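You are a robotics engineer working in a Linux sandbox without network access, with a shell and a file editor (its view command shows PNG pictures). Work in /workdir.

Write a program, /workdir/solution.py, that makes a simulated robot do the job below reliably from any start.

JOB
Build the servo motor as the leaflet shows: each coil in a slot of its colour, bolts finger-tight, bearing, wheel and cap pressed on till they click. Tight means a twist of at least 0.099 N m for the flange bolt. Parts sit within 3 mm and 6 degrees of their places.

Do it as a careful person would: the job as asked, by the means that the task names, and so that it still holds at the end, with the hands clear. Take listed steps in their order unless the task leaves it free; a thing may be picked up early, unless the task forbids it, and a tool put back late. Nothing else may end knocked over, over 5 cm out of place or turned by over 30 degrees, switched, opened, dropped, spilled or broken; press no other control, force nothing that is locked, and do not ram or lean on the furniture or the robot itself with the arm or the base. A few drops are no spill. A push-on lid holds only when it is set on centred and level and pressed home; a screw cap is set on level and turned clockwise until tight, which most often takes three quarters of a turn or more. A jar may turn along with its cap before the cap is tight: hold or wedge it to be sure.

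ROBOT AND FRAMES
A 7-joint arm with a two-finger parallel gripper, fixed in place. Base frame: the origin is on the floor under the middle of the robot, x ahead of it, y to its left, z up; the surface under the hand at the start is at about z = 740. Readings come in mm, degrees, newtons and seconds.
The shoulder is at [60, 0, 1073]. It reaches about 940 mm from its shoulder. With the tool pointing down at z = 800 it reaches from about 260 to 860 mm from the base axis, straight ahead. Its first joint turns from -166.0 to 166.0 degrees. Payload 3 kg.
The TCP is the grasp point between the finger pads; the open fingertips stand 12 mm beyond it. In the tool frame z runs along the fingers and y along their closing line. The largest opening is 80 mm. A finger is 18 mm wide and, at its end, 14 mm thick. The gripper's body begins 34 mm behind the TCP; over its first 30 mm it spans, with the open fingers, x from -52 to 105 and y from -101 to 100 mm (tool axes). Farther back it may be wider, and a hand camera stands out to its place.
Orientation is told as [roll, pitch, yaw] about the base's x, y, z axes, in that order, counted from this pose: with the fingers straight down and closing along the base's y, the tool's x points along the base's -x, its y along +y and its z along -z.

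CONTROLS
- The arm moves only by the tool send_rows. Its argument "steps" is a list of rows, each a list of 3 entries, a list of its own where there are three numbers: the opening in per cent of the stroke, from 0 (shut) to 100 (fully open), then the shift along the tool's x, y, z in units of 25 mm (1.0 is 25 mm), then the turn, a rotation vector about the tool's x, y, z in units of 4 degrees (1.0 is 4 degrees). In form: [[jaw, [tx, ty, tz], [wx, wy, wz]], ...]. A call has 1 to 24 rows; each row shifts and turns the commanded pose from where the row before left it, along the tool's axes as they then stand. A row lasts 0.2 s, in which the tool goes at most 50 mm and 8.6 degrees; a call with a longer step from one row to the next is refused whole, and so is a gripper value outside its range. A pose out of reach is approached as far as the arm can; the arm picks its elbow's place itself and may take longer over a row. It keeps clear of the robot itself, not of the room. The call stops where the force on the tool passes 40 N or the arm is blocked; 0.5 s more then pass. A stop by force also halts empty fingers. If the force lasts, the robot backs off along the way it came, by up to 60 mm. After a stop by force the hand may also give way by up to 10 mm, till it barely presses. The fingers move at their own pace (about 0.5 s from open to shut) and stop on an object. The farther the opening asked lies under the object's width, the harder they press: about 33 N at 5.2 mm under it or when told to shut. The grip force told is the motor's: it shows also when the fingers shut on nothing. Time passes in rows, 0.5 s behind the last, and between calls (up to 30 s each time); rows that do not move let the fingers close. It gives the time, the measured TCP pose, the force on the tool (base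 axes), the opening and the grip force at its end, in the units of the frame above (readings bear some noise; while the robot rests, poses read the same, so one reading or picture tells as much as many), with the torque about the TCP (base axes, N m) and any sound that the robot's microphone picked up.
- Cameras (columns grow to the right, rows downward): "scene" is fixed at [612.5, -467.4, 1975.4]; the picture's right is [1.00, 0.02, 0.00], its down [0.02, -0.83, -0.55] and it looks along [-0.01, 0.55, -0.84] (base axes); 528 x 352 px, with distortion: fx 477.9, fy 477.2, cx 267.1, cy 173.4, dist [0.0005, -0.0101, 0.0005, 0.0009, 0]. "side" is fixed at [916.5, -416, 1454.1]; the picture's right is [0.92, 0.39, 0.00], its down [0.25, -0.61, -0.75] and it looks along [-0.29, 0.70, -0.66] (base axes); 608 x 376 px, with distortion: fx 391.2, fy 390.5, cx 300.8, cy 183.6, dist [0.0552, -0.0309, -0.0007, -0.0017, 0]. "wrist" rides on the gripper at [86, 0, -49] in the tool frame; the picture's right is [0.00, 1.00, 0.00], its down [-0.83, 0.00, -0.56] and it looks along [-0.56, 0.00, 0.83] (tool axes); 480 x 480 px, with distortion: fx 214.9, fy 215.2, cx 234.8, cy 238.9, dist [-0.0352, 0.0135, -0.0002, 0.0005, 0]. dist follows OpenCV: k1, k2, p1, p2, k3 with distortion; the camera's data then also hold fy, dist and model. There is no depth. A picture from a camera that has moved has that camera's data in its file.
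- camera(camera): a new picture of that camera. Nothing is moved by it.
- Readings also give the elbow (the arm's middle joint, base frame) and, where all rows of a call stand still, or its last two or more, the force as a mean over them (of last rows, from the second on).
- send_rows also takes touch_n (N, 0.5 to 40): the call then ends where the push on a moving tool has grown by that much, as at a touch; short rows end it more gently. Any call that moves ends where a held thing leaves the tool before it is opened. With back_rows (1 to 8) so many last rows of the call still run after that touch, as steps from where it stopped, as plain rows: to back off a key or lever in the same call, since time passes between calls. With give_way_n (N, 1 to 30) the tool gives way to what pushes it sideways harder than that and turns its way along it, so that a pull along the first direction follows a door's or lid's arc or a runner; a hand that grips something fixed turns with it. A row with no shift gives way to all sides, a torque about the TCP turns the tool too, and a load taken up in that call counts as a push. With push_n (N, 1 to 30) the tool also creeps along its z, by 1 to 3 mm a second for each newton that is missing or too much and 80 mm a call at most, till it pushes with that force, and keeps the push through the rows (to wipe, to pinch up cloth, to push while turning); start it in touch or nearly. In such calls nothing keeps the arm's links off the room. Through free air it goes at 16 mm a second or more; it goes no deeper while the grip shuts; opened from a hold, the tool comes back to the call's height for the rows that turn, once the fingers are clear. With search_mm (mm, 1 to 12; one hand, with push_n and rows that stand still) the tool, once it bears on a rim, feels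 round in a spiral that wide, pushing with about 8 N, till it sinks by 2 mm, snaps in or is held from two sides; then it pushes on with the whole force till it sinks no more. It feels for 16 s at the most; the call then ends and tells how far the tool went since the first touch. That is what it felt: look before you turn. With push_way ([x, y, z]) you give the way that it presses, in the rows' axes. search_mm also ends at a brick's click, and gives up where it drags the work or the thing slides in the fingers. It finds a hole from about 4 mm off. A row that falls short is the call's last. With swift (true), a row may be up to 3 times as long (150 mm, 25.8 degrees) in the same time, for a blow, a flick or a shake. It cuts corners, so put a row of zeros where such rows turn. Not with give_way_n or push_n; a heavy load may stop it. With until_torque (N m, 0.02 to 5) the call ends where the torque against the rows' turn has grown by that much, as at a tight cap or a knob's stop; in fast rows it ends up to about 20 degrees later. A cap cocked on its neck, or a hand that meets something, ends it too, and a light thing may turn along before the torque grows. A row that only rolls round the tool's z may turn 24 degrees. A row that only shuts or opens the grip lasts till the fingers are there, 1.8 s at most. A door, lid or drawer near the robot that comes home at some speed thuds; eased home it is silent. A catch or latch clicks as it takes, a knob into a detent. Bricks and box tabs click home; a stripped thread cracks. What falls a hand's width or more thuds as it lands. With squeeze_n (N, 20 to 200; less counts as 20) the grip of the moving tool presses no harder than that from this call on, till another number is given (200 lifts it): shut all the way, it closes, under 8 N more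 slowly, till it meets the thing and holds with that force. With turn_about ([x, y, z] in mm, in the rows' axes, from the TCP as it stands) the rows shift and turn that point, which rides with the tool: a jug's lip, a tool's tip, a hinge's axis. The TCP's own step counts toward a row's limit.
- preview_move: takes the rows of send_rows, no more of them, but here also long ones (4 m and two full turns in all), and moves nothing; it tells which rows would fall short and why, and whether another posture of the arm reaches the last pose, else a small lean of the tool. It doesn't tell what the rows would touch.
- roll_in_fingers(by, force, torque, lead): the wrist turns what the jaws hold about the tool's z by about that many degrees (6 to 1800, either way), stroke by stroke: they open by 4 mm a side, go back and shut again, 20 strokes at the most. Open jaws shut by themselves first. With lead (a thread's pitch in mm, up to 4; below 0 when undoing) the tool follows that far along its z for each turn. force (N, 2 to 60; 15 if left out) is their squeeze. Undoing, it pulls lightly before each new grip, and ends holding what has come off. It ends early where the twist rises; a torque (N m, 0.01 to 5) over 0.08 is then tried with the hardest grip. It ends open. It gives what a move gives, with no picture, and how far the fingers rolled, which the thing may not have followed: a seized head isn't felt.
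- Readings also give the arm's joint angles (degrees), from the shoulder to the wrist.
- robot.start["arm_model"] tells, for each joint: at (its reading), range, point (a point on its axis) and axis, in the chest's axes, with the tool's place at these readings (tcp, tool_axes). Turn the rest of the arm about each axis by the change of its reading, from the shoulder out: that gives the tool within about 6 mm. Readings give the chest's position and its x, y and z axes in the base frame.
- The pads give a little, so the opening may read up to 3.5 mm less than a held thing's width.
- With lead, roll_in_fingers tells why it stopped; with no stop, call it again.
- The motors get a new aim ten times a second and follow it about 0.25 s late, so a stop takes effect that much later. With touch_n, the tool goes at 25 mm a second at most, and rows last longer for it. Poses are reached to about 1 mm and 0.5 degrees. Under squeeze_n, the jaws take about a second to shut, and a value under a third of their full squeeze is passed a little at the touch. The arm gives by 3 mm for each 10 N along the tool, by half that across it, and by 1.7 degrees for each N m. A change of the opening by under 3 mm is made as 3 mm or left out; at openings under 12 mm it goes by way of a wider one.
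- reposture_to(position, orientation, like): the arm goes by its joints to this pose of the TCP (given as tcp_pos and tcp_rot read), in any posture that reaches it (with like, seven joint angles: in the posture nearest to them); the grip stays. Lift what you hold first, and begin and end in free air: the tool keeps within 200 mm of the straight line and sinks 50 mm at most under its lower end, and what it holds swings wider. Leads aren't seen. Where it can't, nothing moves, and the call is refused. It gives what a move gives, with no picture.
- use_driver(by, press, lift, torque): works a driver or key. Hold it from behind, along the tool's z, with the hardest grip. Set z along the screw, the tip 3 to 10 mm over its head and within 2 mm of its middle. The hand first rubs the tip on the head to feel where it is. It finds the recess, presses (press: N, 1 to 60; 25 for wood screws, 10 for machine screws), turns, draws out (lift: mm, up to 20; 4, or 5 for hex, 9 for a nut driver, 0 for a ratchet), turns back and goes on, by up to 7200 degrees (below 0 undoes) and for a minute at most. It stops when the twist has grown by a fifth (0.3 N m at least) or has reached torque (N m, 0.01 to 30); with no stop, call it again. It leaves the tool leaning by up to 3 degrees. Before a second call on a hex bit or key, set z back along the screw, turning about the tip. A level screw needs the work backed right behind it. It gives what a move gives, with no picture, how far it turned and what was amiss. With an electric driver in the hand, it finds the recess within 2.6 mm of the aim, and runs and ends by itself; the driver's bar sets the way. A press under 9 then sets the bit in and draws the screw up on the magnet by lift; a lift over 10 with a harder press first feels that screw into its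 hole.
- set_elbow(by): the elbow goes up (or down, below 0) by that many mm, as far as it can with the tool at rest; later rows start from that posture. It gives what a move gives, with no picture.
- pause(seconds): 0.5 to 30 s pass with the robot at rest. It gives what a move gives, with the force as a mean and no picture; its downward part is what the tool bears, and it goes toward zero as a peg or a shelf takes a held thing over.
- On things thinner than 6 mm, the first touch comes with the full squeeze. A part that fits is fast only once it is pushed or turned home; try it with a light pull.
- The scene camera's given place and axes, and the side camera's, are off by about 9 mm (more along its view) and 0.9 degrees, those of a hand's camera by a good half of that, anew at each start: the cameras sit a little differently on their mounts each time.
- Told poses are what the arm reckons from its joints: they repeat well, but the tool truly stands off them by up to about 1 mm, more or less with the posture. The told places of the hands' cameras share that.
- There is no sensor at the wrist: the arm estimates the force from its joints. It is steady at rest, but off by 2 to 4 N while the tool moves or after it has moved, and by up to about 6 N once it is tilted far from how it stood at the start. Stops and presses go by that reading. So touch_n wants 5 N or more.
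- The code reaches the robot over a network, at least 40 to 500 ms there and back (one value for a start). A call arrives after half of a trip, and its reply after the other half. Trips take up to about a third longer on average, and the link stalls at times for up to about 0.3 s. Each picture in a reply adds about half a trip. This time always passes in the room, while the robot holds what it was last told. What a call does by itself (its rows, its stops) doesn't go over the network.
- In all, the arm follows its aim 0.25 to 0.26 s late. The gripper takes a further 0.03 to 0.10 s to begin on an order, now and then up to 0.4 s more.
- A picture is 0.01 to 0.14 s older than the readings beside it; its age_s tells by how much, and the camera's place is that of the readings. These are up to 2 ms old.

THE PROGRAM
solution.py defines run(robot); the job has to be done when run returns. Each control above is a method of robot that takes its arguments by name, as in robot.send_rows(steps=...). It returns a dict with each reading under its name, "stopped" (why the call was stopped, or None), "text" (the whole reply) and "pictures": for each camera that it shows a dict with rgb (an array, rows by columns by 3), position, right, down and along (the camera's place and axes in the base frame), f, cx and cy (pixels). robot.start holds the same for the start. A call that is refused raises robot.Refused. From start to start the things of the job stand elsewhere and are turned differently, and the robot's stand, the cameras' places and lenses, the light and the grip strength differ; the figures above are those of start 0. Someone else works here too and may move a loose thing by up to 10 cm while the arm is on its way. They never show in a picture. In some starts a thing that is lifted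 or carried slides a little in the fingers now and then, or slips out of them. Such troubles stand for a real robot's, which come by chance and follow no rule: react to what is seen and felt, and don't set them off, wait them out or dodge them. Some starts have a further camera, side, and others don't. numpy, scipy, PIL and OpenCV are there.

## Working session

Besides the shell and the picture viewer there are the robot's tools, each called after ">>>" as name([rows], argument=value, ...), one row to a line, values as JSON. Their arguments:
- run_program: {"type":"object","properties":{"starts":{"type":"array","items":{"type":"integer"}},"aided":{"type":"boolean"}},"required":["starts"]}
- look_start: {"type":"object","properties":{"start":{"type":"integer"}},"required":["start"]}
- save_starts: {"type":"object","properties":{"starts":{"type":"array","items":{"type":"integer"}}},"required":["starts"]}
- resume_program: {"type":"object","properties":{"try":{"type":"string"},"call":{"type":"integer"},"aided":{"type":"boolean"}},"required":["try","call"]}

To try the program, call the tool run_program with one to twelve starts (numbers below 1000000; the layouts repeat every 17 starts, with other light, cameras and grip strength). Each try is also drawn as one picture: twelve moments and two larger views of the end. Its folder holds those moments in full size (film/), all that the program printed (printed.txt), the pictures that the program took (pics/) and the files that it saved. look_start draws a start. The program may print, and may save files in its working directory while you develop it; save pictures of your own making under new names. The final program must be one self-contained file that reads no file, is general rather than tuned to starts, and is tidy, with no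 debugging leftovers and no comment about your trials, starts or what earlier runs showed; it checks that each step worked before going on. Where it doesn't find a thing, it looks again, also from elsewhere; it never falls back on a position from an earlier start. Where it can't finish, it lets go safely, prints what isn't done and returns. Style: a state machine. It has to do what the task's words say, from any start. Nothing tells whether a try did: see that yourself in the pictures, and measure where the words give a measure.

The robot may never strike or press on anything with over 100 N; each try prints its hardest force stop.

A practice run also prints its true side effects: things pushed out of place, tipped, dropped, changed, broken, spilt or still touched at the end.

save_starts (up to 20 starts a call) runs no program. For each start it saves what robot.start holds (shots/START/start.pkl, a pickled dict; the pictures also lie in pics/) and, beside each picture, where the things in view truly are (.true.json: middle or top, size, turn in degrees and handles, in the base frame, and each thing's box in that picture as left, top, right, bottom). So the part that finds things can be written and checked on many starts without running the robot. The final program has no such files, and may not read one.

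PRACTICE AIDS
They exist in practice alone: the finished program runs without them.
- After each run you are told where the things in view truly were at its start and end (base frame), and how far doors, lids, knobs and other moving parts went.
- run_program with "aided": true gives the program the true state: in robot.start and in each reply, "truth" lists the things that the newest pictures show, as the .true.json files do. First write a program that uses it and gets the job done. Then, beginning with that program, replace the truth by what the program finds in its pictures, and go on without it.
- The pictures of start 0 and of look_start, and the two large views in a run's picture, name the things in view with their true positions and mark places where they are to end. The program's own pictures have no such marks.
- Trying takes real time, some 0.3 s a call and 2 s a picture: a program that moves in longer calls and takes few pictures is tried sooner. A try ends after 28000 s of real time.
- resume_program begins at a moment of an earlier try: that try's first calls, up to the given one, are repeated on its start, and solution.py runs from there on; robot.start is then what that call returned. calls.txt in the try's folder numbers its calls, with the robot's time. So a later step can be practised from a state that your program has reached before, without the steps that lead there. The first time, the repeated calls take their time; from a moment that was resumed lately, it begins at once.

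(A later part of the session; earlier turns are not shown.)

```bash
cd /workdir && cat src/i_world.py src/j_grips.py
```

```text
# ---------------------------------------------------------------------------------------------------------- the bench

def directions(count):
    """Directions spread evenly over all ways."""
    level = spread(-1, 1, 2 / count)
    return heading(137.508 * np.arange(len(level))) * np.sqrt(1 - level ** 2)[:, None] + level[:, None] * Z


def frozen(rows):
    return tuple(tuple(float(v) for v in row) for row in unit(np.array(rows, float)))


STANDING = frozen([Z])
ANYHOW = frozen(directions(110))
LEANING = frozen([(np.sin(a), 0, np.cos(a)) for a in np.radians(np.arange(15, 166, 15))])
RESTS = {HOUSING: [STANDING], TRAY: [STANDING], RACK: [STANDING], POST: [STANDING], STAND: [STANDING],
         LEAFLET: [frozen([Y])], REAR: [STANDING], RING: [STANDING, LEANING[:3]], BEARING: [STANDING, LEANING[:6]],
         WHEEL: [STANDING, LEANING[:6]], CAP: [frozen([Z, X]), LEANING[:5]],
         ROTOR: [frozen([Z, X, (1, 0, 0.41), (1, 0, -0.36)])],
         BOLT: [frozen([(1, 0, 0.08), -Z]), frozen([(1, 0, -0.3), (1, 0, 0.4)])],
         **{coil: [frozen([Z, X, -X, (0.35, 1, 0), (0.35, -1, 0)]), ANYHOW] for coil in COILS.values()}}
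"""For each model, which of its directions may point up: first as it rests by itself, then as it may lean."""
FIXTURES = {HOUSING: 1, LEAFLET: 1, TRAY: 1, RACK: 1, STAND: 1, POST: 4}
AROUND_BOLT = np.concatenate([grid([0], [-13, 13], spread(0, 44, 8)), grid([0], [-17, 17], [52]), grid([0], [0], [-9, 68])])
PLAUSIBLE = 0.25
RANGE, REACH = 1080.0, 980.0


def overlap(thing, others):
    """The share of a thing that lies within any of the others or under the bench's top."""
    points = carry(thing.pose, thing.model.points - 1.5 * thing.model.normals)
    return np.any([other.distance(points, 1.0) < 0 for other in others] + [points[:, 2] < TABLE - 3], 0).mean()


class Bench:
    """What stands where."""

    def __init__(self, base):
        self.base, self.fixed, self.loose, self.fitted = base, [], [], []
        self.outline, self.bare, self.mistakes = None, None, []

    def the(self, model):
        return next((thing for thing in self.things() if thing.model is model), None)

    def things(self, *but):
        return [thing for thing in self.fixed + self.fitted + self.loose if thing not in but]

    def margin(self, points):
        """How far points are inside the bench's edge."""
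        return -self.outline.distance(points * [1, 1, 0])

    @staticmethod
    def ground(places, things):
        """The places, set on top of whichever of the things stands there."""
        eye = places.mean(0) + 1e5 * Z
        rays, out = unit(places * [1, 1, 0] + TABLE * Z - eye), places * [1, 1, 0] + TABLE * Z
        for thing in things:
            out[:, 2] = np.maximum(out[:, 2], eye[2] + rays[:, 2] * thing.cast(eye, rays))
        return out

    def trace_outline(self, views):
        stack = Stack(views, [], shift(self.base), (2 * RANGE, 2 * RANGE))
        patches, _ = ndimage.label(ndimage.binary_opening(stack.level(0)[..., MAT] > 128, np.ones((5, 5))))
        patch = patches == 1 + np.bincount(patches.ravel())[1:].argmax()
        self.bare = stack.places((ndimage.distance_transform_edt(patch) * CELL > 40)
                                 & (np.indices(patch.shape) % 8 == 0).all(0))
        mat = stack.places(patch)
        mat = mat[length(mat - self.base) < RANGE, :2].astype(np.float32)
        self.outline = Prism(cv2.approxPolyDP(cv2.convexHull(mat), 4, True)[:, 0], -1e4, 1e4, MAT)

    def stack(self, views, around):
        """The views laid over each other above the whole bench, or else around a place and from its level up."""
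        if around is not None:
            return Stack(views, self.things(), shift(around), (440, 440))
        middle, sides, angle = cv2.minAreaRect(self.outline.corners[:, :2].astype(np.float32))
        return Stack(views, self.things(), shift(*middle, TABLE) @ turn(Z, angle), np.add(sides, 80))

    def supports(self, *but):
        return self.things(self.the(LEAFLET), *but)

    def seeds(self, stack, model):
        """Places on the bench over which the model's middle might be."""
        loose = np.max([stack.level(k)[..., LOOSE] for k in (1, 4) + (27,) * (model is ROTOR)], 0) > 110
        colour = next((c for c in COLOUR_NAMES if c in model.colours), None)
        if colour is not None:
            loose = np.max([stack.level(k)[..., colour] for k in (2, 6, 11, 15, 18)], 0) > 100
        within = 24 if colour is not None else 30 if model is RING else 6
        places = stack.places(cv2.distanceTransform(np.uint8(~loose), cv2.DIST_L2, 3) * CELL < within)
        places = places[::2 if model.radius > 100 else 1]
        places = places[self.margin(places) > (-150 if model is LEAFLET else 0)]
        places = places[length(places - self.base) < (RANGE + 150 if model is LEAFLET else REACH)]
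        places = places[gaps(places, [thing for thing in self.fixed if thing.model is LEAFLET], 9.0) > 3]
        places = self.ground(places, self.supports()) if len(places) else places
        return places[abs(places[:, 2] - stack.frame[2, 3] - 7.5) < 8.5]

    def is_borne(self, thing):
        """Whether a thing has something under it."""
        points = carry(thing.pose, thing.model.shell[::3])
        return (points - self.ground(points, self.supports(thing)))[:, 2].min() < 5

    def candidates(self, stack, views, model, count):
        """Poses of the model that the stack suggests, on the mat or on something, fitted to the views and rated."""
        seeds, others, out = self.seeds(stack, model), self.things(), []
        raised = seeds[:, 2] > stack.frame[2, 3] + 1
        for (tier, ups), some in itertools.product(enumerate(RESTS[model]), (seeds[~raised], seeds[raised])):
            found = stack.search(model, ups, some[::3 if ups is ANYHOW else 1]) if len(some) else []
            for thing in itertools.islice((thing for thing in found if overlap(thing, others) < 0.3), count):
                seen = best_views(thing, views, others)
                doubt = (3, 3, 2, 10, 10, 10) if tier else (3, 3, 1, 0.01, 0.01, 10)
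                grope(thing, seen[:4], others, doubt)
                fit(thing, seen, others, doubt)
                thing.score = (rate(thing, seen, others) or 0) * (0.93 if tier else 1)
                if model is BOLT and thing.score > 0.6 * PLAUSIBLE:
                    thing.score += 0.15 * stack.share(MAT, carry(levelled(thing), AROUND_BOLT)) ** 2
                    thing.score -= 0.7 * max(rate(Thing(model, thing.pose @ shift(along * Z)), seen, others) or 0
                                             for along in (-60, 60))
                thing.score -= 0.1 * sum(model is other.model and length(thing.middle - other.middle) < 15
                                         for other in self.mistakes)
                out += [thing] * int(model in FIXTURES or self.is_borne(thing))
        return sorted(out, key=lambda thing: -thing.score)

    def find(self, stack, views, model, wanted):
        """Adds up to so many things of a model to the bench, and tells how many."""
        found = 0
        for thing in self.candidates(stack, views, model, 4 + 2 * wanted):
            if found < wanted and thing.score > 0.9 * PLAUSIBLE and overlap(thing, self.things()) < 0.12:
                found += 1
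                (self.fixed if model in FIXTURES else self.loose).append(thing)
                if model not in FIXTURES and model is not BOLT:
                    self.confirm(thing, best_views(thing, views, self.things(thing)))
        return found

    def find_fixtures(self, views):
        """Begins afresh, with the things that stay where they are."""
        self.fixed, self.loose = [], []
        self.trace_outline(views)
        stack = self.stack(views, None)
        for model, count in FIXTURES.items():
            self.find(stack, views, model, count)

    def rested(self, thing, eye):
        """The nearest pose in which a thing would rest by itself, on the same line of sight."""
        at, ground = levelled(thing), self.ground(thing.middle[None], self.supports(*self.loose))[0, 2]
        up = max(RESTS[thing.model][0], key=lambda up: at[2, :3] @ up)
        level = shift(thing.middle) @ upright(at[:3, :3] @ up) @ shift(-thing.middle) @ at
        drop, sight = carry(level, thing.model.shell)[:, 2].min() - ground, unit(eye - thing.middle)
        return shift(-drop * sight / max(sight[2], 0.5)) @ level

    def leans(self, thing):
        move, spin = difference(levelled(thing), self.rested(thing, thing.middle + Z))
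        return length(spin) > 3 or abs(move[2]) > 3

    def confirm(self, thing, views):
        """Fits a loose thing to new views, at rest and freely, and tells how well they bear it out.

        It is not likely to reach into other things, nor to lean where there is nothing to lean on.
        """
        others, model = self.things(thing), thing.model

        def trial(start, doubt, worth):
            out = Thing(model, start)
            grope(out, views, others, doubt)
            fit(out, views, others, doubt)
            out.score, points = rate(out, views, others), carry(out.pose, model.shell)
            room = gaps(points, others, 9.0).min()
            worth *= 1 - 0.5 * ramp(-min(room, points[:, 2].min() - TABLE), 1.5, 4.5)
            return worth * (out.score or 0) * (0.7 if room > 6 and self.leans(out) else 1), out

        def best():
            return max(trials, key=lambda pair: pair[0])[1]

        def turned(start, axis, angle):
            return start @ shift(model.middle) @ turn(axis, angle) @ shift(-model.middle)

        if not views:
            return None
        flips = [] if thing.tilt < 8 or model in (RING, BEARING, WHEEL) else [X, Y, Z] if model.period else [X]
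        starts = [thing.pose] + [turned(thing.pose, axis, 180) for axis in flips]
        trials = [trial(start, (3, 3, 3, 7, 7, 8), 0.96 if i else 1.0) for i, start in enumerate(starts)]
        trials += [trial(self.rested(guess, views[-1].eye), (4, 4, 0.1, 0.1, 0.1, 8), 1.15) for guess in (thing, best())]
        if self.leans(best()) or (best().score or 0) < 1.5 * PLAUSIBLE:
            trials += [trial(turned(start, way, 14), (4, 4, 4, 9, 9, 12), 0.95) for start in starts for way in (X, Y, -X, -Y)]
            trials += [trial(self.rested(best(), views[-1].eye), (4, 4, 0.1, 0.1, 0.1, 8), 1.15)]
        if (best().score or 0) > 0.8 * PLAUSIBLE:
            thing.pose, thing.score = best().pose, best().score
        return best().score

    def take_stock(self, views, wanted, around=None):
        """Strikes the loose things that the views do not bear out, and looks in them for all that are missing."""
        for thing in list(self.loose):
            close = [view for view in best_views(thing, views, self.things(thing), 4)
                     if length(view.eye - thing.middle) < 420]
            if len(close) > 1 and (self.confirm(thing, close) or 1) < 0.7 * PLAUSIBLE:
                self.loose.remove(thing)
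        for group in ([REAR, CAP, RING, ROTOR, *COILS.values()], [BEARING, WHEEL, BOLT]):
            found = True
            while found:
                missing = wanted - Counter(thing.model for thing in self.loose)
                models = [model for model in group if missing[model]]
                stack = self.stack(views, around) if models else None
                found = sum(self.find(stack, views, model, missing[model]) for model in models)

    def openness(self, places, thing):
        """How good places on the bench are for a thing: with room all round, and within easy reach."""
        room = np.min([gaps(places + level * Z, self.things(thing), 110.0) for level in (2, 40)], 0)
        off = abs(length(places - self.base) - 530)
        return np.minimum(room, self.margin(places)) - 0.15 * off - np.maximum(off - 110, 0)

    def free_spots(self, thing, count=3):
        """Open places of bare mat, not far from a thing."""
        worth, spots = self.openness(self.bare, thing) - 0.04 * length(self.bare - thing.middle), []
        for _ in range(count):
            spots.append(self.bare[worth.argmax()])
            worth[length(self.bare - spots[-1]) < 70] = -np.inf
        return np.array(spots)


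def read_slots(housing, views, others):
    """The directions of the nine slots in the housing's axes, and their colours, from the marks on its rim."""
    angles = np.arange(360)
    points = carry(housing.pose, 56 * heading(angles) + 91.3 * Z)
    total, weight = np.zeros((360, 3)), np.full((360, 1), 1e-12)
    for view in views:
        pixels, depth = view.project(points)
        worth = (view.sees(points, [housing, *others]) / depth ** 3)[:, None]
        total, weight = total + worth * sample(view.features()[0], pixels)[:, :3], weight + worth
    marks = ndimage.uniform_filter1d(total / weight, 13, 0, mode='wrap')
    slots = max((angles[phase::40] for phase in range(0, 40, 10)), key=lambda slots: marks[slots].max(1).sum())
    _, shares = linear_sum_assignment(np.repeat(marks[slots], 3, 1), maximize=True)
    return list(zip(slots, shares // 3))


# -------------------------------------------------------------------------------------------------- ways to hold things

Grip = namedtuple('Grip', 'pose width cost final')
"""The tool's pose in a model's axes and the width between the pads. A final grip will do for fitting the part."""


def dip(tilt):
    """How far the fingers of a tilted tool reach below its grasp point."""
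    return FINGERTIP * abs(np.cos(np.radians(tilt))) + 9 * abs(np.sin(np.radians(tilt)))


def pinch(frame, width, tilt, x, z, cost, final=False, flips=(0,)):
    """Grips that close along a frame's y. They come down its z, or from its x side by so much tilt."""
    return [Grip(frame @ shift(x, 0, z) @ turn(Y, tilt) @ DOWN @ turn(Z, flip), width, cost, final) for flip in flips]


def top_grips(width, level, frames=(np.eye(4),), limit=45, cost=0.0):
    """Grips from above whose fingertips end at a level."""
    return [grip for frame in frames for tilt in (0, 10, -10, 20, -20, 30, -30, 40, -40, 50, -50)
            for grip in pinch(frame, width, tilt, 0, level + dip(tilt), cost + (tilt / 15) ** 2, abs(tilt) <= limit)]


def side_grips(width, levels, tilts, beyond, frames=(np.eye(4),), cost=0.0, final=False):
    """Grips from the side whose fingertips reach so far beyond the frame's z axis."""
    return [grip for frame in frames for level in levels for tilt in tilts for i, depth in enumerate(beyond)
            for grip in pinch(frame, width, tilt, dip(90 - tilt) - depth, level, cost + 2 * i, final, (0, 180))]


def coil_grips():
    """A coil is fitted by its flanges from above. One that lies is taken aslant, so that it can be stood up."""
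    radial, across = [turn(Z, 90), turn(Z, -90)], [shift(6, 0, 0), shift(6, 0, 0) @ turn(Z, 180)]
    lengthwise = [shift(2, 0, 29) @ turn(X, side) @ turn(Y, spin) for side in (90, -90) for spin in (0, 180)]
    return (top_grips(21, 46, radial, limit=20) + top_grips(21, 49, radial, limit=0, cost=4)
            + side_grips(21, (48, 32), (44, 48, 61, 75, 90, 115, 145, 180), (6, 2, -1), radial, cost=8)
            + top_grips(30, 44, across, limit=-1, cost=16)
            + side_grips(30, (48, 36), (35, 46, 62, 90, 130), (8,), across, cost=18)
            + side_grips(61, (0,), (45, 60, 90, 120, 135), (6,), lengthwise, cost=22))


def bolt_grips():
    """Best is the shank held aslant, with the fingers just clear of the flange and of the bench."""
    lying = inverse(resting(BOLT, (1, 0, 0.08))) @ turn(Z, np.array([90, -90]))
    out = (side_grips(8, (34, 24), (75, 90, 110, 130), (4, 2.5, 1), cost=7)
           + side_grips(15, (54,), (35, 45, 65, 90, 115), (5, 3, 1), cost=14)
           + side_grips(15, (54,), (65, 90, 115), (-1, -2.5), cost=30)
           + top_grips(57, 1.3, lying, limit=-1, cost=9))
    for tilt in (40, 47, 55, 63):
        sine, cosine = np.sin(np.radians(tilt)), np.cos(np.radians(tilt))
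        for cost, depth in enumerate((5, 3.5, 2)):
            x = dip(90 - tilt) - depth
            level = 45.5 - (9 + (7 - x) * cosine) / sine
            out += pinch(np.eye(4), 8, tilt, x, level, 2 * cost + ((tilt - 47) / 12) ** 2, True, (0, 180))
    return out


@functools.lru_cache(maxsize=None)
def grips_for(model):
    if model in COILS.values():
        grips = coil_grips()
    else:
        grips = {RING: top_grips(13.5, 5, [shift(0, 33.75, 0), shift(0, -33.75, 0)], limit=30),
                 ROTOR: top_grips(12, 110) + side_grips(50, (62, 68), (45, 52, 60, 75, 90), (9,), cost=8)
                 + side_grips(50, (62, 55), (110, 130, 145), (9, 4), cost=12),
                 BEARING: top_grips(32, 2.5), WHEEL: top_grips(28, 2.5), BOLT: bolt_grips(),
                 REAR: top_grips(44, 40, turn(Z, np.arange(0, 90, 15))),
                 CAP: top_grips(52, 12) + side_grips(52, (20,), (45, 60, 90, 120, 135, 180), (9,), cost=12)}[model]
    return [grip for grip in grips if model.distance(carry(grip.pose, PALM_POINTS)).min() > 3]


HEAD_GRIP = Grip(shift(0, 0, 62) @ DOWN, 14, 0, True)


def skews_for(model, final):
    """By how much the hand may lean across its pads and twist about the upright, for them to set the thing straight."""
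    if model in COILS.values():
        return grid((0, 6, -6, 12, -12), (0,)) if final else grid((0, 9, -9, 17, -17), (0, 15, -15))
    if model is BOLT:
        return grid((0,), (0, 15, -15) + (() if final else (30, -30, 45, -45)))
    return np.zeros((1, 2))
```

```bash
cd /workdir && cat src/a_base.py src/d_hand.py src/d_models.py src/l_arm.py
```

```text
"""Builds the servo motor of the leaflet.

The hand camera surveys the bench and every thing on it is fitted with a solid model. Each part is then looked at
closely, gripped in a way that is clear of its neighbours both there and at the motor, measured again in the fingers,
fitted by feel and checked. Lengths are in mm, angles in degrees, forces in N, and poses are 4 x 4 matrices.
"""
import contextlib
import functools
import itertools
from collections import Counter, namedtuple

import cv2
import numpy as np
from scipy import ndimage
from scipy.optimize import least_squares, linear_sum_assignment
from scipy.spatial.transform import Rotation

TABLE = 740.0
X, Y, Z = np.eye(3)


# ----------------------------------------------------------------------------------------------------------- geometry

def pose(axes=np.eye(3), place=(0, 0, 0)):
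    axes, place = np.asarray(axes, float), np.asarray(place, float)
    out = np.zeros(np.broadcast_shapes(axes.shape[:-2], place.shape[:-1]) + (4, 4))
    out[..., :3, :3], out[..., :3, 3], out[..., 3, 3] = axes, place, 1
    return out


def shift(*place):
    return pose(place=place[0] if len(place) == 1 else place)


def rotation(vector):
    vector = np.array(vector, float)
    return Rotation.from_rotvec(vector.reshape(-1, 3), degrees=True).as_matrix().reshape(vector.shape[:-1] + (3, 3))


def rotation_vector(axes):
    return Rotation.from_matrix(axes.reshape(-1, 3, 3)).as_rotvec(degrees=True).reshape(axes.shape[:-2] + (3,))


def turn(axis, angle):
    return pose(rotation(np.multiply.outer(angle, axis)))


def inverse(a):
    return np.linalg.inv(a)


def carry(a, points):
    """Points (N x 3) moved by a pose, or by each of a stack of poses."""
    return points @ a[..., :3, :3].swapaxes(-1, -2) + a[..., None, :3, 3]


def length(v):
    return np.linalg.norm(v, axis=-1)


def unit(v):
    return v / np.maximum(length(v), 1e-9)[..., None]


def heading(angle):
    angle = np.radians(angle)
    return np.stack([np.cos(angle), np.sin(angle), 0 * angle], -1)


def bearing_of(v):
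    return np.degrees(np.arctan2(v[..., 1], v[..., 0]))


def angle_between(a, b):
    return np.degrees(np.arccos(np.clip((unit(a) * unit(b)).sum(-1), -1, 1)))


def wrap(angle, period=360):
    return (angle + period / 2) % period - period / 2


def difference(a, b):
    """The shift and the turn, in base axes, that lead from pose a to pose b."""
    return b[..., :3, 3] - a[..., :3, 3], rotation_vector(b[..., :3, :3] @ a[..., :3, :3].swapaxes(-1, -2))


def nudge(a, move, spin):
    return pose(rotation(spin) @ a[..., :3, :3], a[..., :3, 3] + move)


def line(a, b, step=45.0, angle=8.0):
    """Poses along the straight way from a (left out) to b."""
    move, spin = difference(a, b)
    count = int(max(1, np.ceil(length(move) / step), np.ceil(length(spin) / angle)))
    share = np.arange(1, count + 1)[:, None] / count
    return nudge(a, share * move, share * spin)


def grid(*axes):
    return np.stack(np.meshgrid(*axes, indexing='ij'), -1).reshape(-1, len(axes)).astype(float)


def spread(low, high, step):
    """The middles of equal cells, none longer than step, between low and high."""
    count = max(1, int(np.ceil((high - low) / step)))
    return low + (np.arange(count) + 0.5) * (high - low) / count


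DOWN = pose(np.diag([-1.0, 1.0, -1.0]))


# ----------------------------------------------------------------------------------------------------------- the hand

CAMERA_MOUNT = pose(np.transpose([[0, 1, 0], [-0.8269, 0, -0.5623], [-0.5623, 0, 0.8269]]), (86, 0, -48))
FINGERTIP = 12.0
FINGER_SECTIONS = np.array([[12, 9, 0, 14], [-8, 9, 0, 17], [-22, 10.5, 8, 26], [-35, 10.5, 0, 26]])
"""A finger's cross-sections: level, half width, and how far its inner and outer faces are behind the pad."""


def finger_corners(opening, side):
    return np.array([[[x, side * (opening / 2 + y), level] for x, y in
                      ((-half, inner), (half, inner), (half, outer), (-half, outer))]
                     for level, half, inner, outer in FINGER_SECTIONS])


def hand_outlines(opening):
    """The corners of the convex pieces of the hand that show in its camera's pictures."""
    yield grid([-18, 20], [-101, 101], [-34, -45])
    for side in (-1, 1):
        corners = finger_corners(opening, side)
        for i in range(len(corners) - 1):
            yield corners[i:i + 2].reshape(-1, 3)


def skin(corners, step):
    """Points all over a box-like piece, which is given by its corners as a 2 x 2 x 2 block."""
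    corners = np.reshape(corners, (2, 2, 2, 3)).astype(float)
    counts = [np.ceil(length(np.diff(corners, axis=axis)).max() / step) + 1 for axis in range(3)]
    lattice = ndimage.zoom(corners, np.r_[np.divide(counts, 2), 1], order=1, mode='nearest')
    outside = np.ones(lattice.shape[:3], bool)
    outside[1:-1, 1:-1, 1:-1] = False
    return lattice[outside]


def bar(profile, half, step):
    return skin([[x, y, z] for x, z in profile for y in (-half, half)], step)


FINGER_POINTS = np.concatenate([skin(finger_corners(0, side)[i:i + 2, [0, 1, 3, 2]], step)
                                for side in (-1, 1) for i, step in enumerate((3.4, 6, 7))])
FINGER_WAYS = np.repeat([-Y, Y], len(FINGER_POINTS) // 2, 0)
PALM_POINTS = np.concatenate([bar([(-18, -34), (18, -34), (-25, -95), (25, -95)], 101, 11),
                              bar([(-52, -45), (-28, -45), (-52, -82), (-28, -82)], 18, 10),
                              bar([(76, -62), (97, -49), (90, -82), (108, -68)], 14, 10),
                              bar([(25, -82), (78, -64), (30, -100), (86, -80)], 14, 14)])
WRIST_BALLS = np.array([[0, 0, -135, 52], [0, -70, -132, 42], [0, 75, -125, 32], [0, 0, -190, 50], [0, 0, -245, 50.0]])
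FOREARM_BALLS = np.array([[0, 0, 53], [0, 75, 54], [-80, 85, 45], [-160, 50, 56], [-240, 0, 62], [-330, 0, 68.0]])
"""Balls that fill the forearm: how far each is from the wrist along the fifth and the sixth axis, and its radius."""


def finger_points(opening):
    return FINGER_POINTS + np.multiply.outer(np.divide(opening, 2), FINGER_WAYS)


# --------------------------------------------------------------------------------------------------------- the things

LUG_RADIUS = 65.7
LUG_PLACES = LUG_RADIUS * heading(np.arange(45, 360, 90))


def coil_model(colour):
    pieces = [wedge(-7.5, 4, 8, 12.3, 3, 53, COPPER), wedge(4, 10.5, 13.2, 15.5, 45, 61, colour)]
    pieces += [wedge(-10.5, -7.5, 8.3, 9.1, *span) for span in ((0, 10, colour), (10, 45, MIRROR), (45, 56, colour))]
    pieces += [wedge(4, 10.5, 13.2, 15.5, *span) for span in ((0, 10, colour), (10, 45, MIRROR))]
    return Model(COLOUR_NAMES[colour] + ' coil', pieces, 360, 2.0)


COILS = {colour: coil_model(colour) for colour in COLOUR_NAMES}
RING = Model('busbar ring', [Round(40.5, 0, 13.5, LOOSE, 27)], 0, 3.0, weight=0.68)
ROTOR = Model('rotor', [Round(6, 0, 46, GREY), Round(15.8, 33.5, 43, GREY), Round(25, 46, 81, GREY),
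                        Round(8, 81, 108, GREY), Round(6, 108, 127, GREY), Round(4, 127, 141, GREY)], 0, 2.5, shiny=True)
BEARING = Model('bearing', [Round(15.8, 0, 9.5, GREY, 13), Round(13, 0, 9.4, DARK, 9, rims=''),
                            Round(9, 0, 9.5, GREY, 6.2)], 0, 1.8, shiny=True)
REAR = Model('rear housing', [Round(56.3, 0, 37, GREY, rims='t'), Round(62, 0, 30, GREY, 50, rims=''),
                              Round(22, 37, 52, GREY, 6.5)]
             + [Round(9, 0, 37, GREY, 4.5, at) for at in LUG_PLACES], 90, 3.0)
BOLT = Model('bolt', [Round(3.7, 0, 22, LOOSE), Round(3.7, 22, 47, LOOSE), Round(7.8, 47, 49, LOOSE),
                      Round(6.8, 49, 57, LOOSE)], 0, 1.5)
WHEEL = Model('wheel', [Round(13.9, 0, 8.8, LOOSE, 3.9)], 0, 1.8, weight=0.68)
CAP = Model('cap', [Round(25.9, 0, 32.5, RED), Round(24.3, 32.5, 34.5, RED, rims='t')], 0, 3.0, weight=0.75)

HOUSING = Model('housing', [block(-90, 90, -90, 90, 0, 9, GREY), block(-70, 70, -70, 70, 39, 49, GREY),
                            Round(53.5, 49, 95, GREY, 51, rims='t'), Round(58, 49, 91, GREY, 53, rims=''),
                            Round(62.3, 49, 83, GREY, 57, rims=''), Round(25.5, 49, 60, GREY, 16.5, rims='t'),
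                            Round(16.5, 39, 49.5, GREY, 7, rims='t')]
                + [Round(9, 49, 91, GREY, 3.6, at, 't') for at in LUG_PLACES]
                + [Round(7, 9, 54, GREY, at=at, rims='') for at in grid([-60, 60], [-60, 60])]
                + [Round(7, 9, 15, GREY, at=at, rims='t') for at in grid([-80, 80], [-80, 80])], 90, 4.0)
MOTOR = Model('finished motor', [Round(75, 49, 148, GREY), Round(10, 148, 160, GREY)], 0, 8.0)
TRAY = Model('tray', [block(-107, 107, -99.5, 99.5, 0, 3.5, GREY, 'b')]
             + [block(*wall, 0, 11.5, GREY, 't') for wall in ((-107, 107, -99.5, -97), (-107, 107, 97, 99.5),
                                                            (-107, -104.5, -99, 99), (104.5, 107, -99, 99))], 180, 5.0)
RACK = Model('rack', [block(-92, 92, -16, 16, 0, 3, CREAM)], 180, 4.0)
POST = Model('rack post', [Round(11, 0, 29.5, CREAM, 4.2, rims='t')], 0, 2.5)
STAND = Model('rotor stand', [block(-34, 34, -34, 34, 0, 3, CREAM), Round(22, 3, 39, CREAM, 6.75, rims='t')], 90, 3.0)
LEAFLET = Model('leaflet', [Prism([(0, 0), (1, 0), (156, 270), (155, 270)], 0, 420, CREAM),
                            Prism([(4, 0), (200, 0), (158, 268)], 0, 420, MIRROR, rims='')], 360, 7.0)


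# ------------------------------------------------------------------------------------------------------------ the arm

class Arm:
    """The robot's controls, in terms of poses."""

    def __init__(self, robot):
        self.robot, self.mount, self.jaw, self.clicked = robot, CAMERA_MOUNT, 100.0, False
        self.read(robot.start)

    def read(self, reply, asked=None):
        """Takes in a reply. Rows go on from the motors' aim, which is reckoned from poses asked for and measured."""
        self.pose = pose(Rotation.from_euler('xyz', reply['tcp_rot'], degrees=True).as_matrix(), reply['tcp_pos']) @ DOWN
        self.joints, self.force = np.array(reply['joint angles']), np.array(reply['contact_force'])
        self.opening, self.stopped = reply['grip_width'], reply.get('stopped') or ''
        self.clicked |= any(sound in str(reply.get('heard')) for sound in ('snap', 'click'))
        if asked is None or self.stopped or not self.is_at(asked, 1.6):
            self.aim, self.samples = self.pose, 1
        else:
            self.samples = min(self.samples + 1, 4)
            self.aim = nudge(asked, *np.divide(difference(asked, self.pose), self.samples))

    def row(self, step=np.eye(4)):
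        return [float(self.jaw), (step[:3, 3] / 25).tolist(), (rotation_vector(step[:3, :3]) / 4).tolist()]

    def follow(self, poses, **options):
        """Goes through the poses, and tells whether the tool got to the last."""
        for i in range(0, len(poses), 23):
            some = poses[i:i + 23]
            rows = [self.row(step) for step in inverse(np.concatenate([self.aim[None], some[:-1]])) @ some]
            self.read(self.robot.send_rows(steps=rows + [self.row()], **options), some[-1])
            if self.stopped or not self.is_at(some[-1]):
                return False
        return True

    def move(self, goal, step=30.0):
        return self.follow(line(self.pose, goal, step, 6.0))

    def creep(self, goal, touch=8.0, gentle=12.0):
        """Goes straight to the goal, over the last stretch very slowly, unless it touches something."""
        whole = max(length(difference(self.pose, goal)[0]), 1e-3)
        near = nudge(self.pose, *np.multiply(difference(self.pose, goal), max(0.0, 1 - gentle / whole)))
        return self.follow(np.concatenate([line(self.pose, near, 12.0, 4.0), line(near, goal, 2.5)]), touch_n=touch)

    def is_at(self, goal, within=4.0):
        move, spin = difference(self.pose, goal)
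        return length(move) < within and length(spin) < within

    def open_to(self, opening):
        self.jaw = min(opening / 0.8, 100.0)
        self.read(self.robot.send_rows(steps=[self.row()]), self.aim)

    def press(self, force, search=None):
        options = {'search_mm': search} if search else {}
        self.read(self.robot.send_rows(steps=[self.row()] * 8, push_n=force, push_way=(-self.pose[2, :3]).tolist(),
                                       **options))

    def unload(self, rest):
        """Rises till the tool bears on nothing harder than it did at rest."""
        for _ in range(4):
            push = self.force[2] - rest[2]
            if push > 3.5:
                self.move(shift(0.3 * push * Z) @ self.aim)

    def reposture(self, goal, joints):
        angles = Rotation.from_matrix((goal @ DOWN)[:3, :3]).as_euler('xyz', degrees=True)
        try:
            self.read(self.robot.reposture_to(position=goal[:3, 3].tolist(), orientation=angles.tolist(),
                                              like=joints.tolist()))
        except self.robot.Refused:
            pass

    def roll(self, angle, torque, lead):
        """Turns what is between the fingers, and tells how far they rolled."""
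        reply = self.robot.roll_in_fingers(by=angle, force=40, torque=torque, lead=lead)
        self.read(reply)
        self.jaw = self.opening / 0.8
        return reply['fingers rolled']

    def look(self):
        view = View(self.robot.camera(camera='wrist')['pictures']['wrist'], self.pose, self.opening)
        view.mount(self.mount)
        return view
```

```bash
cd /workdir && cat src/b_kin.py && cat pl2.py && sed -n 150,221p src/c_solids.py && cat src/z_dev.py
```

```text
# --------------------------------------------------------------------------------------------------------- kinematics

class Kinematics:
    """The arm's joints, for whole stacks of postures at once."""

    def __init__(self, start):
        model = start['arm_model']
        chest = pose(np.transpose(start['chest axes']), start['chest position'])
        self.zero = np.array(model['at'])
        self.low, self.high = np.transpose(model['range'])
        self.points = carry(chest, np.array(model['point']))
        self.axes = unit(np.array(model['axis'])) @ chest[:3, :3].T
        self.tool = chest @ pose(np.transpose(model['tool_axes']), model['tcp'])
        self.shoulder = self.points[0]

    def forward(self, q):
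        """The tool's poses, and a point on each joint's axis with its direction."""
        turns = rotation((q - self.zero)[..., None] * self.axes)
        links = pose(turns, self.points - (turns @ self.points[..., None])[..., 0])
        for i in range(1, 7):
            links[:, i] = links[:, i - 1] @ links[:, i]
        axes = links[..., :3, :3]
        points = (axes @ self.points[..., None])[..., 0] + links[..., :3, 3]
        return links[:, 6] @ self.tool, points, (axes @ self.axes[..., None])[..., 0]

    def slack(self, q):
        """How far each posture is from the nearest end of a joint's range."""
        return np.minimum(q - self.low, self.high - q).min(-1)

    def stretch(self, q):
        """A cost for postures in which the elbow is nearly straight."""
        return np.where(q[:, 3] > 45, 4 * np.exp((45 - q[:, 3]) / 10), np.inf)

    def guess(self, goals):
        """Elbow-up postures that face the goals."""
        out = goals[:, :3, 3] - 150 * goals[:, :3, 2] - self.shoulder
        q = np.tile([0.0, 20, 0, 100, 0, 60, 0], (len(goals), 1))
        q[:, 0] = bearing_of(out)
        middle = (self.low[6] + self.high[6]) / 2
        yaw = np.degrees(np.arctan2(-goals[:, 0, 1] - goals[:, 1, 0], goals[:, 1, 1] - goals[:, 0, 0]))
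        q[:, 6] = middle + wrap(q[:, 0] - yaw - middle)
        return np.clip(q, self.low + 5, self.high - 5)

    def solve(self, goals, q=None, settle=True, rounds=40):
        """Postures for the goals, and whether they reach them. Settling keeps the elbow up and the joints in range."""
        q = self.guess(goals) if q is None else np.array(np.broadcast_to(q, (len(goals), 7)), float)
        for i in range(rounds + 1):
            tool, points, axes = self.forward(q)
            move, spin = difference(tool, goals)
            error = np.concatenate([np.degrees(move / 300), spin], 1)
            reached = length(error) < 0.3
            if i == rounds or (reached.all() and not settle):
                return q, reached
            jacobian = np.concatenate([np.cross(axes, tool[:, None, :3, 3] - points) / 300, axes], 2).swapaxes(1, 2)
            pull = np.zeros_like(q)
            if settle and i < rounds - 8:
                pull = np.maximum(self.low + 20 - q, 0) - np.maximum(q - self.high + 20, 0)
                pull[:, 2] -= 0.4 * q[:, 2]
            error -= (jacobian @ pull[..., None])[..., 0]
            gram = jacobian @ jacobian.swapaxes(1, 2) + 5e-4 * np.eye(6)
            step = pull + (jacobian.swapaxes(1, 2) @ np.linalg.solve(gram, error[..., None]))[..., 0]
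            step *= np.minimum(1, 20 / np.maximum(abs(step).max(1, keepdims=True), 1e-9))
            q = np.clip(q + step, self.low + 1, self.high - 1)
"replan every PREPARE of logged runs whose part matches"
from od import *
import glob
def job(R,k):
    J=Job.__new__(Job);J.bench=B=R.bench(k);J.steps=STEPS[-R.S[k]['steps']:];J.slots=R.S[k]['slots'];J.planner=R.planner
    B.outline,B.bare=R.outline;J.part=R.part(k,B);J.hold=None;J.attempts=1;J.misses=0;J.failures=Counter();return J
for n in sys.argv[2:]:
    R=Run(n);R.planner=Planner(Kinematics(R.start));B=R.bench(3);B.trace_outline(R.views(0));R.outline=B.outline,B.bare
    for k,S in enumerate(R.S):
        if S['name']=='prepare' and sys.argv[1] in S['part'][0] and S['steps'] and R.S[k-1]['name']=='inspect':
            J=job(R,k);t0=time.time();r=J.prepare().__name__;p=J.plan
            print(n,k,J.part.model.name,J.part.middle.round(),r,p and f'home={J.target.home} w{p.grip.width} g{p.grip.cost:.0f} pick{p.pick.cost:.0f} j3={p.pick.joints[2]:.0f} place{p.place.cost:.0f} j3={p.place.joints[2]:.0f}',f'{time.time()-t0:.0f}s',flush=True)
            if k>176 and n=='017_start94': break
        return out

    def cast(self, eye, rays):
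        return np.min([piece.cast(eye, rays) for piece in self.pieces], 0)

    def contours(self, eye):
        """Points of all edges and outlines, their directions, and the way out of the solid at each."""
        return joined([self.edges] + [edge for piece in self.pieces for edge in piece.outline(eye, self.step)])


class Thing:
    """A model at a pose in the room, and how well pictures have borne that out."""

    def __init__(self, model, at, score=0.0):
        self.model, self.pose, self.score = model, at, score

    @property
    def middle(self):
        return self.pose[:3, :3] @ self.model.middle + self.pose[:3, 3]

    @property
    def tilt(self):
        return angle_between(self.pose[:3, 2], Z)

    def distance(self, points, within=30.0):
        """How far points are from the solid; all that is farther than 'within' counts as that far."""
        out = np.full(points.shape[:-1], within)
        offset = points - self.middle
        near = np.einsum('...i,...i', offset, offset) < (self.model.radius + within) ** 2
        if near.any():
            out[near] = np.minimum(within, self.model.distance(carry(inverse(self.pose), points[near])))
        return out

    def cast(self, eye, rays):
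        """How far rays of unit length go till they meet the solid."""
        out = np.full(len(rays), np.inf)
        offset = self.middle - eye
        near = offset @ offset - np.maximum(rays @ offset, 0) ** 2 < self.model.radius ** 2
        if near.any():
            axes = self.pose[:3, :3]
            out[near] = self.model.cast((eye - self.pose[:3, 3]) @ axes, rays[near] @ axes)
        return out


def turns_of(model):
    """The turns about its axis that leave a model as it is."""
    return turn(Z, np.arange(0, 360, model.period or 15))


def aligned(model, at, near):
    """Of the poses that make no difference to a model, the one that is turned most like another."""
    local = at[:3, :3].T @ near[:3, :3]
    angle = np.degrees(np.arctan2(local[1, 0] - local[0, 1], local[0, 0] + local[1, 1]))
    return at @ turn(Z, angle - wrap(angle, model.period) if model.period else angle)


def levelled(thing):
    """The pose of a thing; a round one that does not stand upright is turned till its y is level."""
    if thing.model.period or thing.tilt < 8:
        return thing.pose
    return thing.pose @ turn(Z, bearing_of(thing.pose[2, :3]))


def gaps(points, things, within):
    """How far points are from the nearest of the things, up to a limit."""
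    out = np.full(points.shape[:-1], within)
    if points.size:
        low, high = points.reshape(-1, 3).min(0), points.reshape(-1, 3).max(0)
        for thing in things:
            if length(np.clip(thing.middle, low, high) - thing.middle) < thing.model.radius + within:
                out = np.minimum(out, thing.distance(points, within))
    return out


# ---- development logging
import pickle,time,traceback,resource
np.set_printoptions(suppress=True,linewidth=250,precision=1)
LOG=open('log.txt','w');DATA=dict(pics=[],states=[]);T0=time.time()
def log(*a): print(*a,file=LOG,flush=True)
class Spy:
    def __init__(s,r): s.r=r;s.start=r.start;s.Refused=r.Refused;s.t=0;s.n=0;s.job=None
    def __getattr__(s,name):
        def call(**k):
            s.n+=1
            try: d=getattr(s.r,name)(**k)
            except s.r.Refused as e: log('   REFUSED',name,e);raise
            s.t=d.get('time') or s.t;J=s.job
            if name=='camera':
                p=dict(d['pictures']['wrist']);p['rgb']=cv2.imencode('.png',np.ascontiguousarray(p['rgb']))[1];p.update(tool=J.arm.pose,w=J.arm.opening,state=len(DATA['states'])-1,truth=d.get('truth'),hold=J.hold)
                DATA['pics'].append(p);e=''
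                if J.part is not None and d.get('truth'):
                    c=[x for x in d['truth'] if J.part.model.name in x['name']];m=J.part.middle if J.hold is None else carry(J.arm.pose@J.hold,J.part.model.middle[None])[0]
                    if c: x=min(c,key=lambda x:length(m-x['centre']));e=f"true {x['centre']} yaw{x['yaw']} tilt{x['tilt']}"
                log('   pic',len(DATA['pics'])-1,e)
            else:
                extra=[l for l in d['text'].split('\n') if 'joints allow' not in l and not l.startswith(('time','tcp_','contact_f','moment','grip_w','grasp_f','joint a','elbow','chest','stops so','mean f'))]
                o={a:b for a,b in k.items() if a not in('steps','push_way','position','orientation','like')}
                log(f"   #{s.n} t{s.t:.0f} {name[:4]}{len(k.get('steps',[])) or ''}",o or '',np.array(d['tcp_pos']),'F',np.array(d['contact_force']),'w',d['grip_width'],*([np.array(d['joint angles']).astype(int)] if name[0]=='r' and name[1]=='e' or len(k.get('steps',[]))>12 else []),*([np.array(k['like']).astype(int)] if 'like' in k else []),' | '.join(extra)[:500 if name[:4]=='roll' else 200])
                if name[:4]=='roll' and not DATA.get('r'): DATA['r']=1;log('   keys',{a:b for a,b in d.items() if a not in('text','truth')})
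                if name[:4]=='roll' and 'fingers rolled' not in d: import re;log('   NOKEY');d['fingers rolled']=float(re.search('fingers rolled: ([-0-9.]+)',d['text'])[1])
            return d
        return call
def spy_state(name):
    f=getattr(Job,name)
    def g(s):
        p=s.part
        DATA['states'].append(dict(name=name,mount=s.arm.mount,slots=s.slots,steps=len(s.steps),hold=s.hold,part=p and (p.model.name,p.pose),**{k:[(t.model.name,t.pose,t.score) for t in getattr(s.bench,k)] for k in('fixed','loose','fitted')}))
        log(f'{name.upper()} [{len(DATA["states"])-1}]',*((p.model.name,p.middle,f'yaw{bearing_of(p.pose[:3,0]):.1f} tilt{p.tilt:.1f} s{p.score or 0:.2f}') if p else ()),f'real{time.time()-T0:.0f} cpu{time.process_time():.0f}')
        try: r=f(s)
        except Trouble: log('  TROUBLE',traceback.format_exc().strip().split('\n')[-4:-2]);raise
        if name in('study','search'): log('  ',*(f'{t.model.name}{t.middle.round()}t{t.tilt:.0f}s{t.score:.2f}' for t in s.bench.loose+s.bench.fixed[:1]),s.slots[:3] if name=='study' else '')
        if name=='prepare' and s.plan: P=s.plan;log(f'   plan home={s.target.home} w{P.grip.width} grip{P.grip.cost:.1f} pick{P.pick.cost:.1f}/{angle_between(P.pick.pose[:3,2],-Z):.0f} open{P.pick.opening:.0f} place{P.place.cost:.1f}/{angle_between(P.place.pose[:3,2],-Z):.0f}',P.goal[:3,3])
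        if name=='carry' and r.__name__=='insert': log('   goal',s.plan.goal[:3,3],'sight',s.sight)
        if name=='check' and p: log('   checked',DATA.get('fit'),f'tilt{p.tilt:.1f} yaw{bearing_of(p.pose[:3,0]):.1f} s{p.score or 0:.2f}')
        return r
    g.__name__=name;setattr(Job,name,g)
for n in 'survey study choose search lose inspect prepare rake approach grasp carry put_back insert release check push_home accept tighten recover finish'.split(): spy_state(n)
def _m(s,view,f=Job.measure_in_hand):
    b=s.part.pose=s.arm.pose@s.hold;r=f(s,view);R=s.arm.pose[:3,:3];c=shift(s.part.model.middle);m,w=difference(b@c,s.part.pose@c)
    log('   inhand',m@R,w@R,f's{r:.2f}',s.part.middle,f'tilt{s.part.tilt:.1f}');return r
Job.measure_in_hand=_m
def _c(s,t,v,f=Bench.confirm):
    a=t.middle;r=f(s,t,v)
    if len(v)<4: log('   confirm',t.model.name,t.middle-a,f'tilt{t.tilt:.0f}',r and round(r,2))
    return r
Bench.confirm=_c
def _r(t,v,o,f=rate):
    DATA['fit']=(t.middle,round(float(t.tilt),1));return f(t,v,o)
rate=_r
import fcntl,ctypes,gc
def heavy(name):
    f=getattr(Bench,name)
    def g(s,*a,**k):
        while True:
            for i in range(2):
                h=open(f'/tmp/slot{i}','a')
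                try: fcntl.flock(h,fcntl.LOCK_EX|fcntl.LOCK_NB)
                except OSError: h.close();continue
                try: return f(s,*a,**k)
                finally: View.features.cache_clear();gc.collect();ctypes.CDLL('libc.so.6').malloc_trim(0);h.close()
            View.features.cache_clear();ctypes.CDLL('libc.so.6').malloc_trim(0);import select;select.select([],[],[],2)
    setattr(Bench,name,g)
heavy('take_stock');heavy('find_fixtures')
def skip(J):
    f=Job.finish
    def finish(s):
        if s.slots and s.attempts>PATIENCE and (s.steps or s.loose_bolts) and DATA.setdefault('skips',0)<2 and not (s.steps and s.steps[0].model in (ROTOR,REAR)):
            DATA['skips']+=1;log('SKIP');(s.loose_bolts if s.loose_bolts and not s.wanted()[BOLT] else s.steps).pop(0);s.attempts=0;return s.choose
        return f(s)
    Job.finish=finish
def run(robot):
    S=Spy(robot)
    if RESUME: D=pickle.load(open(f'/workdir/runs/{RESUME[0]}/log.pkl','rb'));S.start={**D['start'],**{k:v for k,v in robot.start.items() if k!='pictures'}}
    J=S.job=Job(S)
    if RESUME: restore(J,D,RESUME[1])
    DEV(J)
    try: J.run()
    except Exception: log(traceback.format_exc());print(traceback.format_exc()[-600:])
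    log('END t',S.t,'mem',resource.getrusage(0).ru_maxrss//1000,'cpu',time.process_time())
    DATA['start']=S.start;pickle.dump(DATA,open('log.pkl','wb'))
def restore(J,D,k):
    M={m.name:m for m in [HOUSING,LEAFLET,TRAY,RACK,POST,STAND,REAR,CAP,RING,ROTOR,BEARING,WHEEL,BOLT,*COILS.values()]};S=D['states'][k];V=[]
    for p in D['pics']:
        if p['state']==0: DATA['pics'].append(p);p=dict(p,rgb=cv2.imdecode(p['rgb'],1));V.append(View(p,p['tool'],p['w']));V[-1].mount(S['mount'])
    J.bench.trace_outline(V);J.arm.mount=S['mount'];J.slots=S['slots'];J.steps=J.steps[-S['steps']:];J.arm.jaw=min(100,J.arm.opening/.8);J.sweeps=1
    for n in('fixed','loose','fitted'): setattr(J.bench,n,[Thing(M[m],p,score=c) for m,p,c in S[n]])
    J.loose_bolts=[t for t in J.bench.fitted if t.model is BOLT and t.pose[2,3]>TABLE+88]
    DATA['states'].append(S);J.survey=J.choose
def only(J,n):
    f=Job.choose;left=len(J.steps)-n
    Job.choose=lambda s: f(s) if len(s.steps)>left else None
RESUME=None
def DEV(J): pass
```

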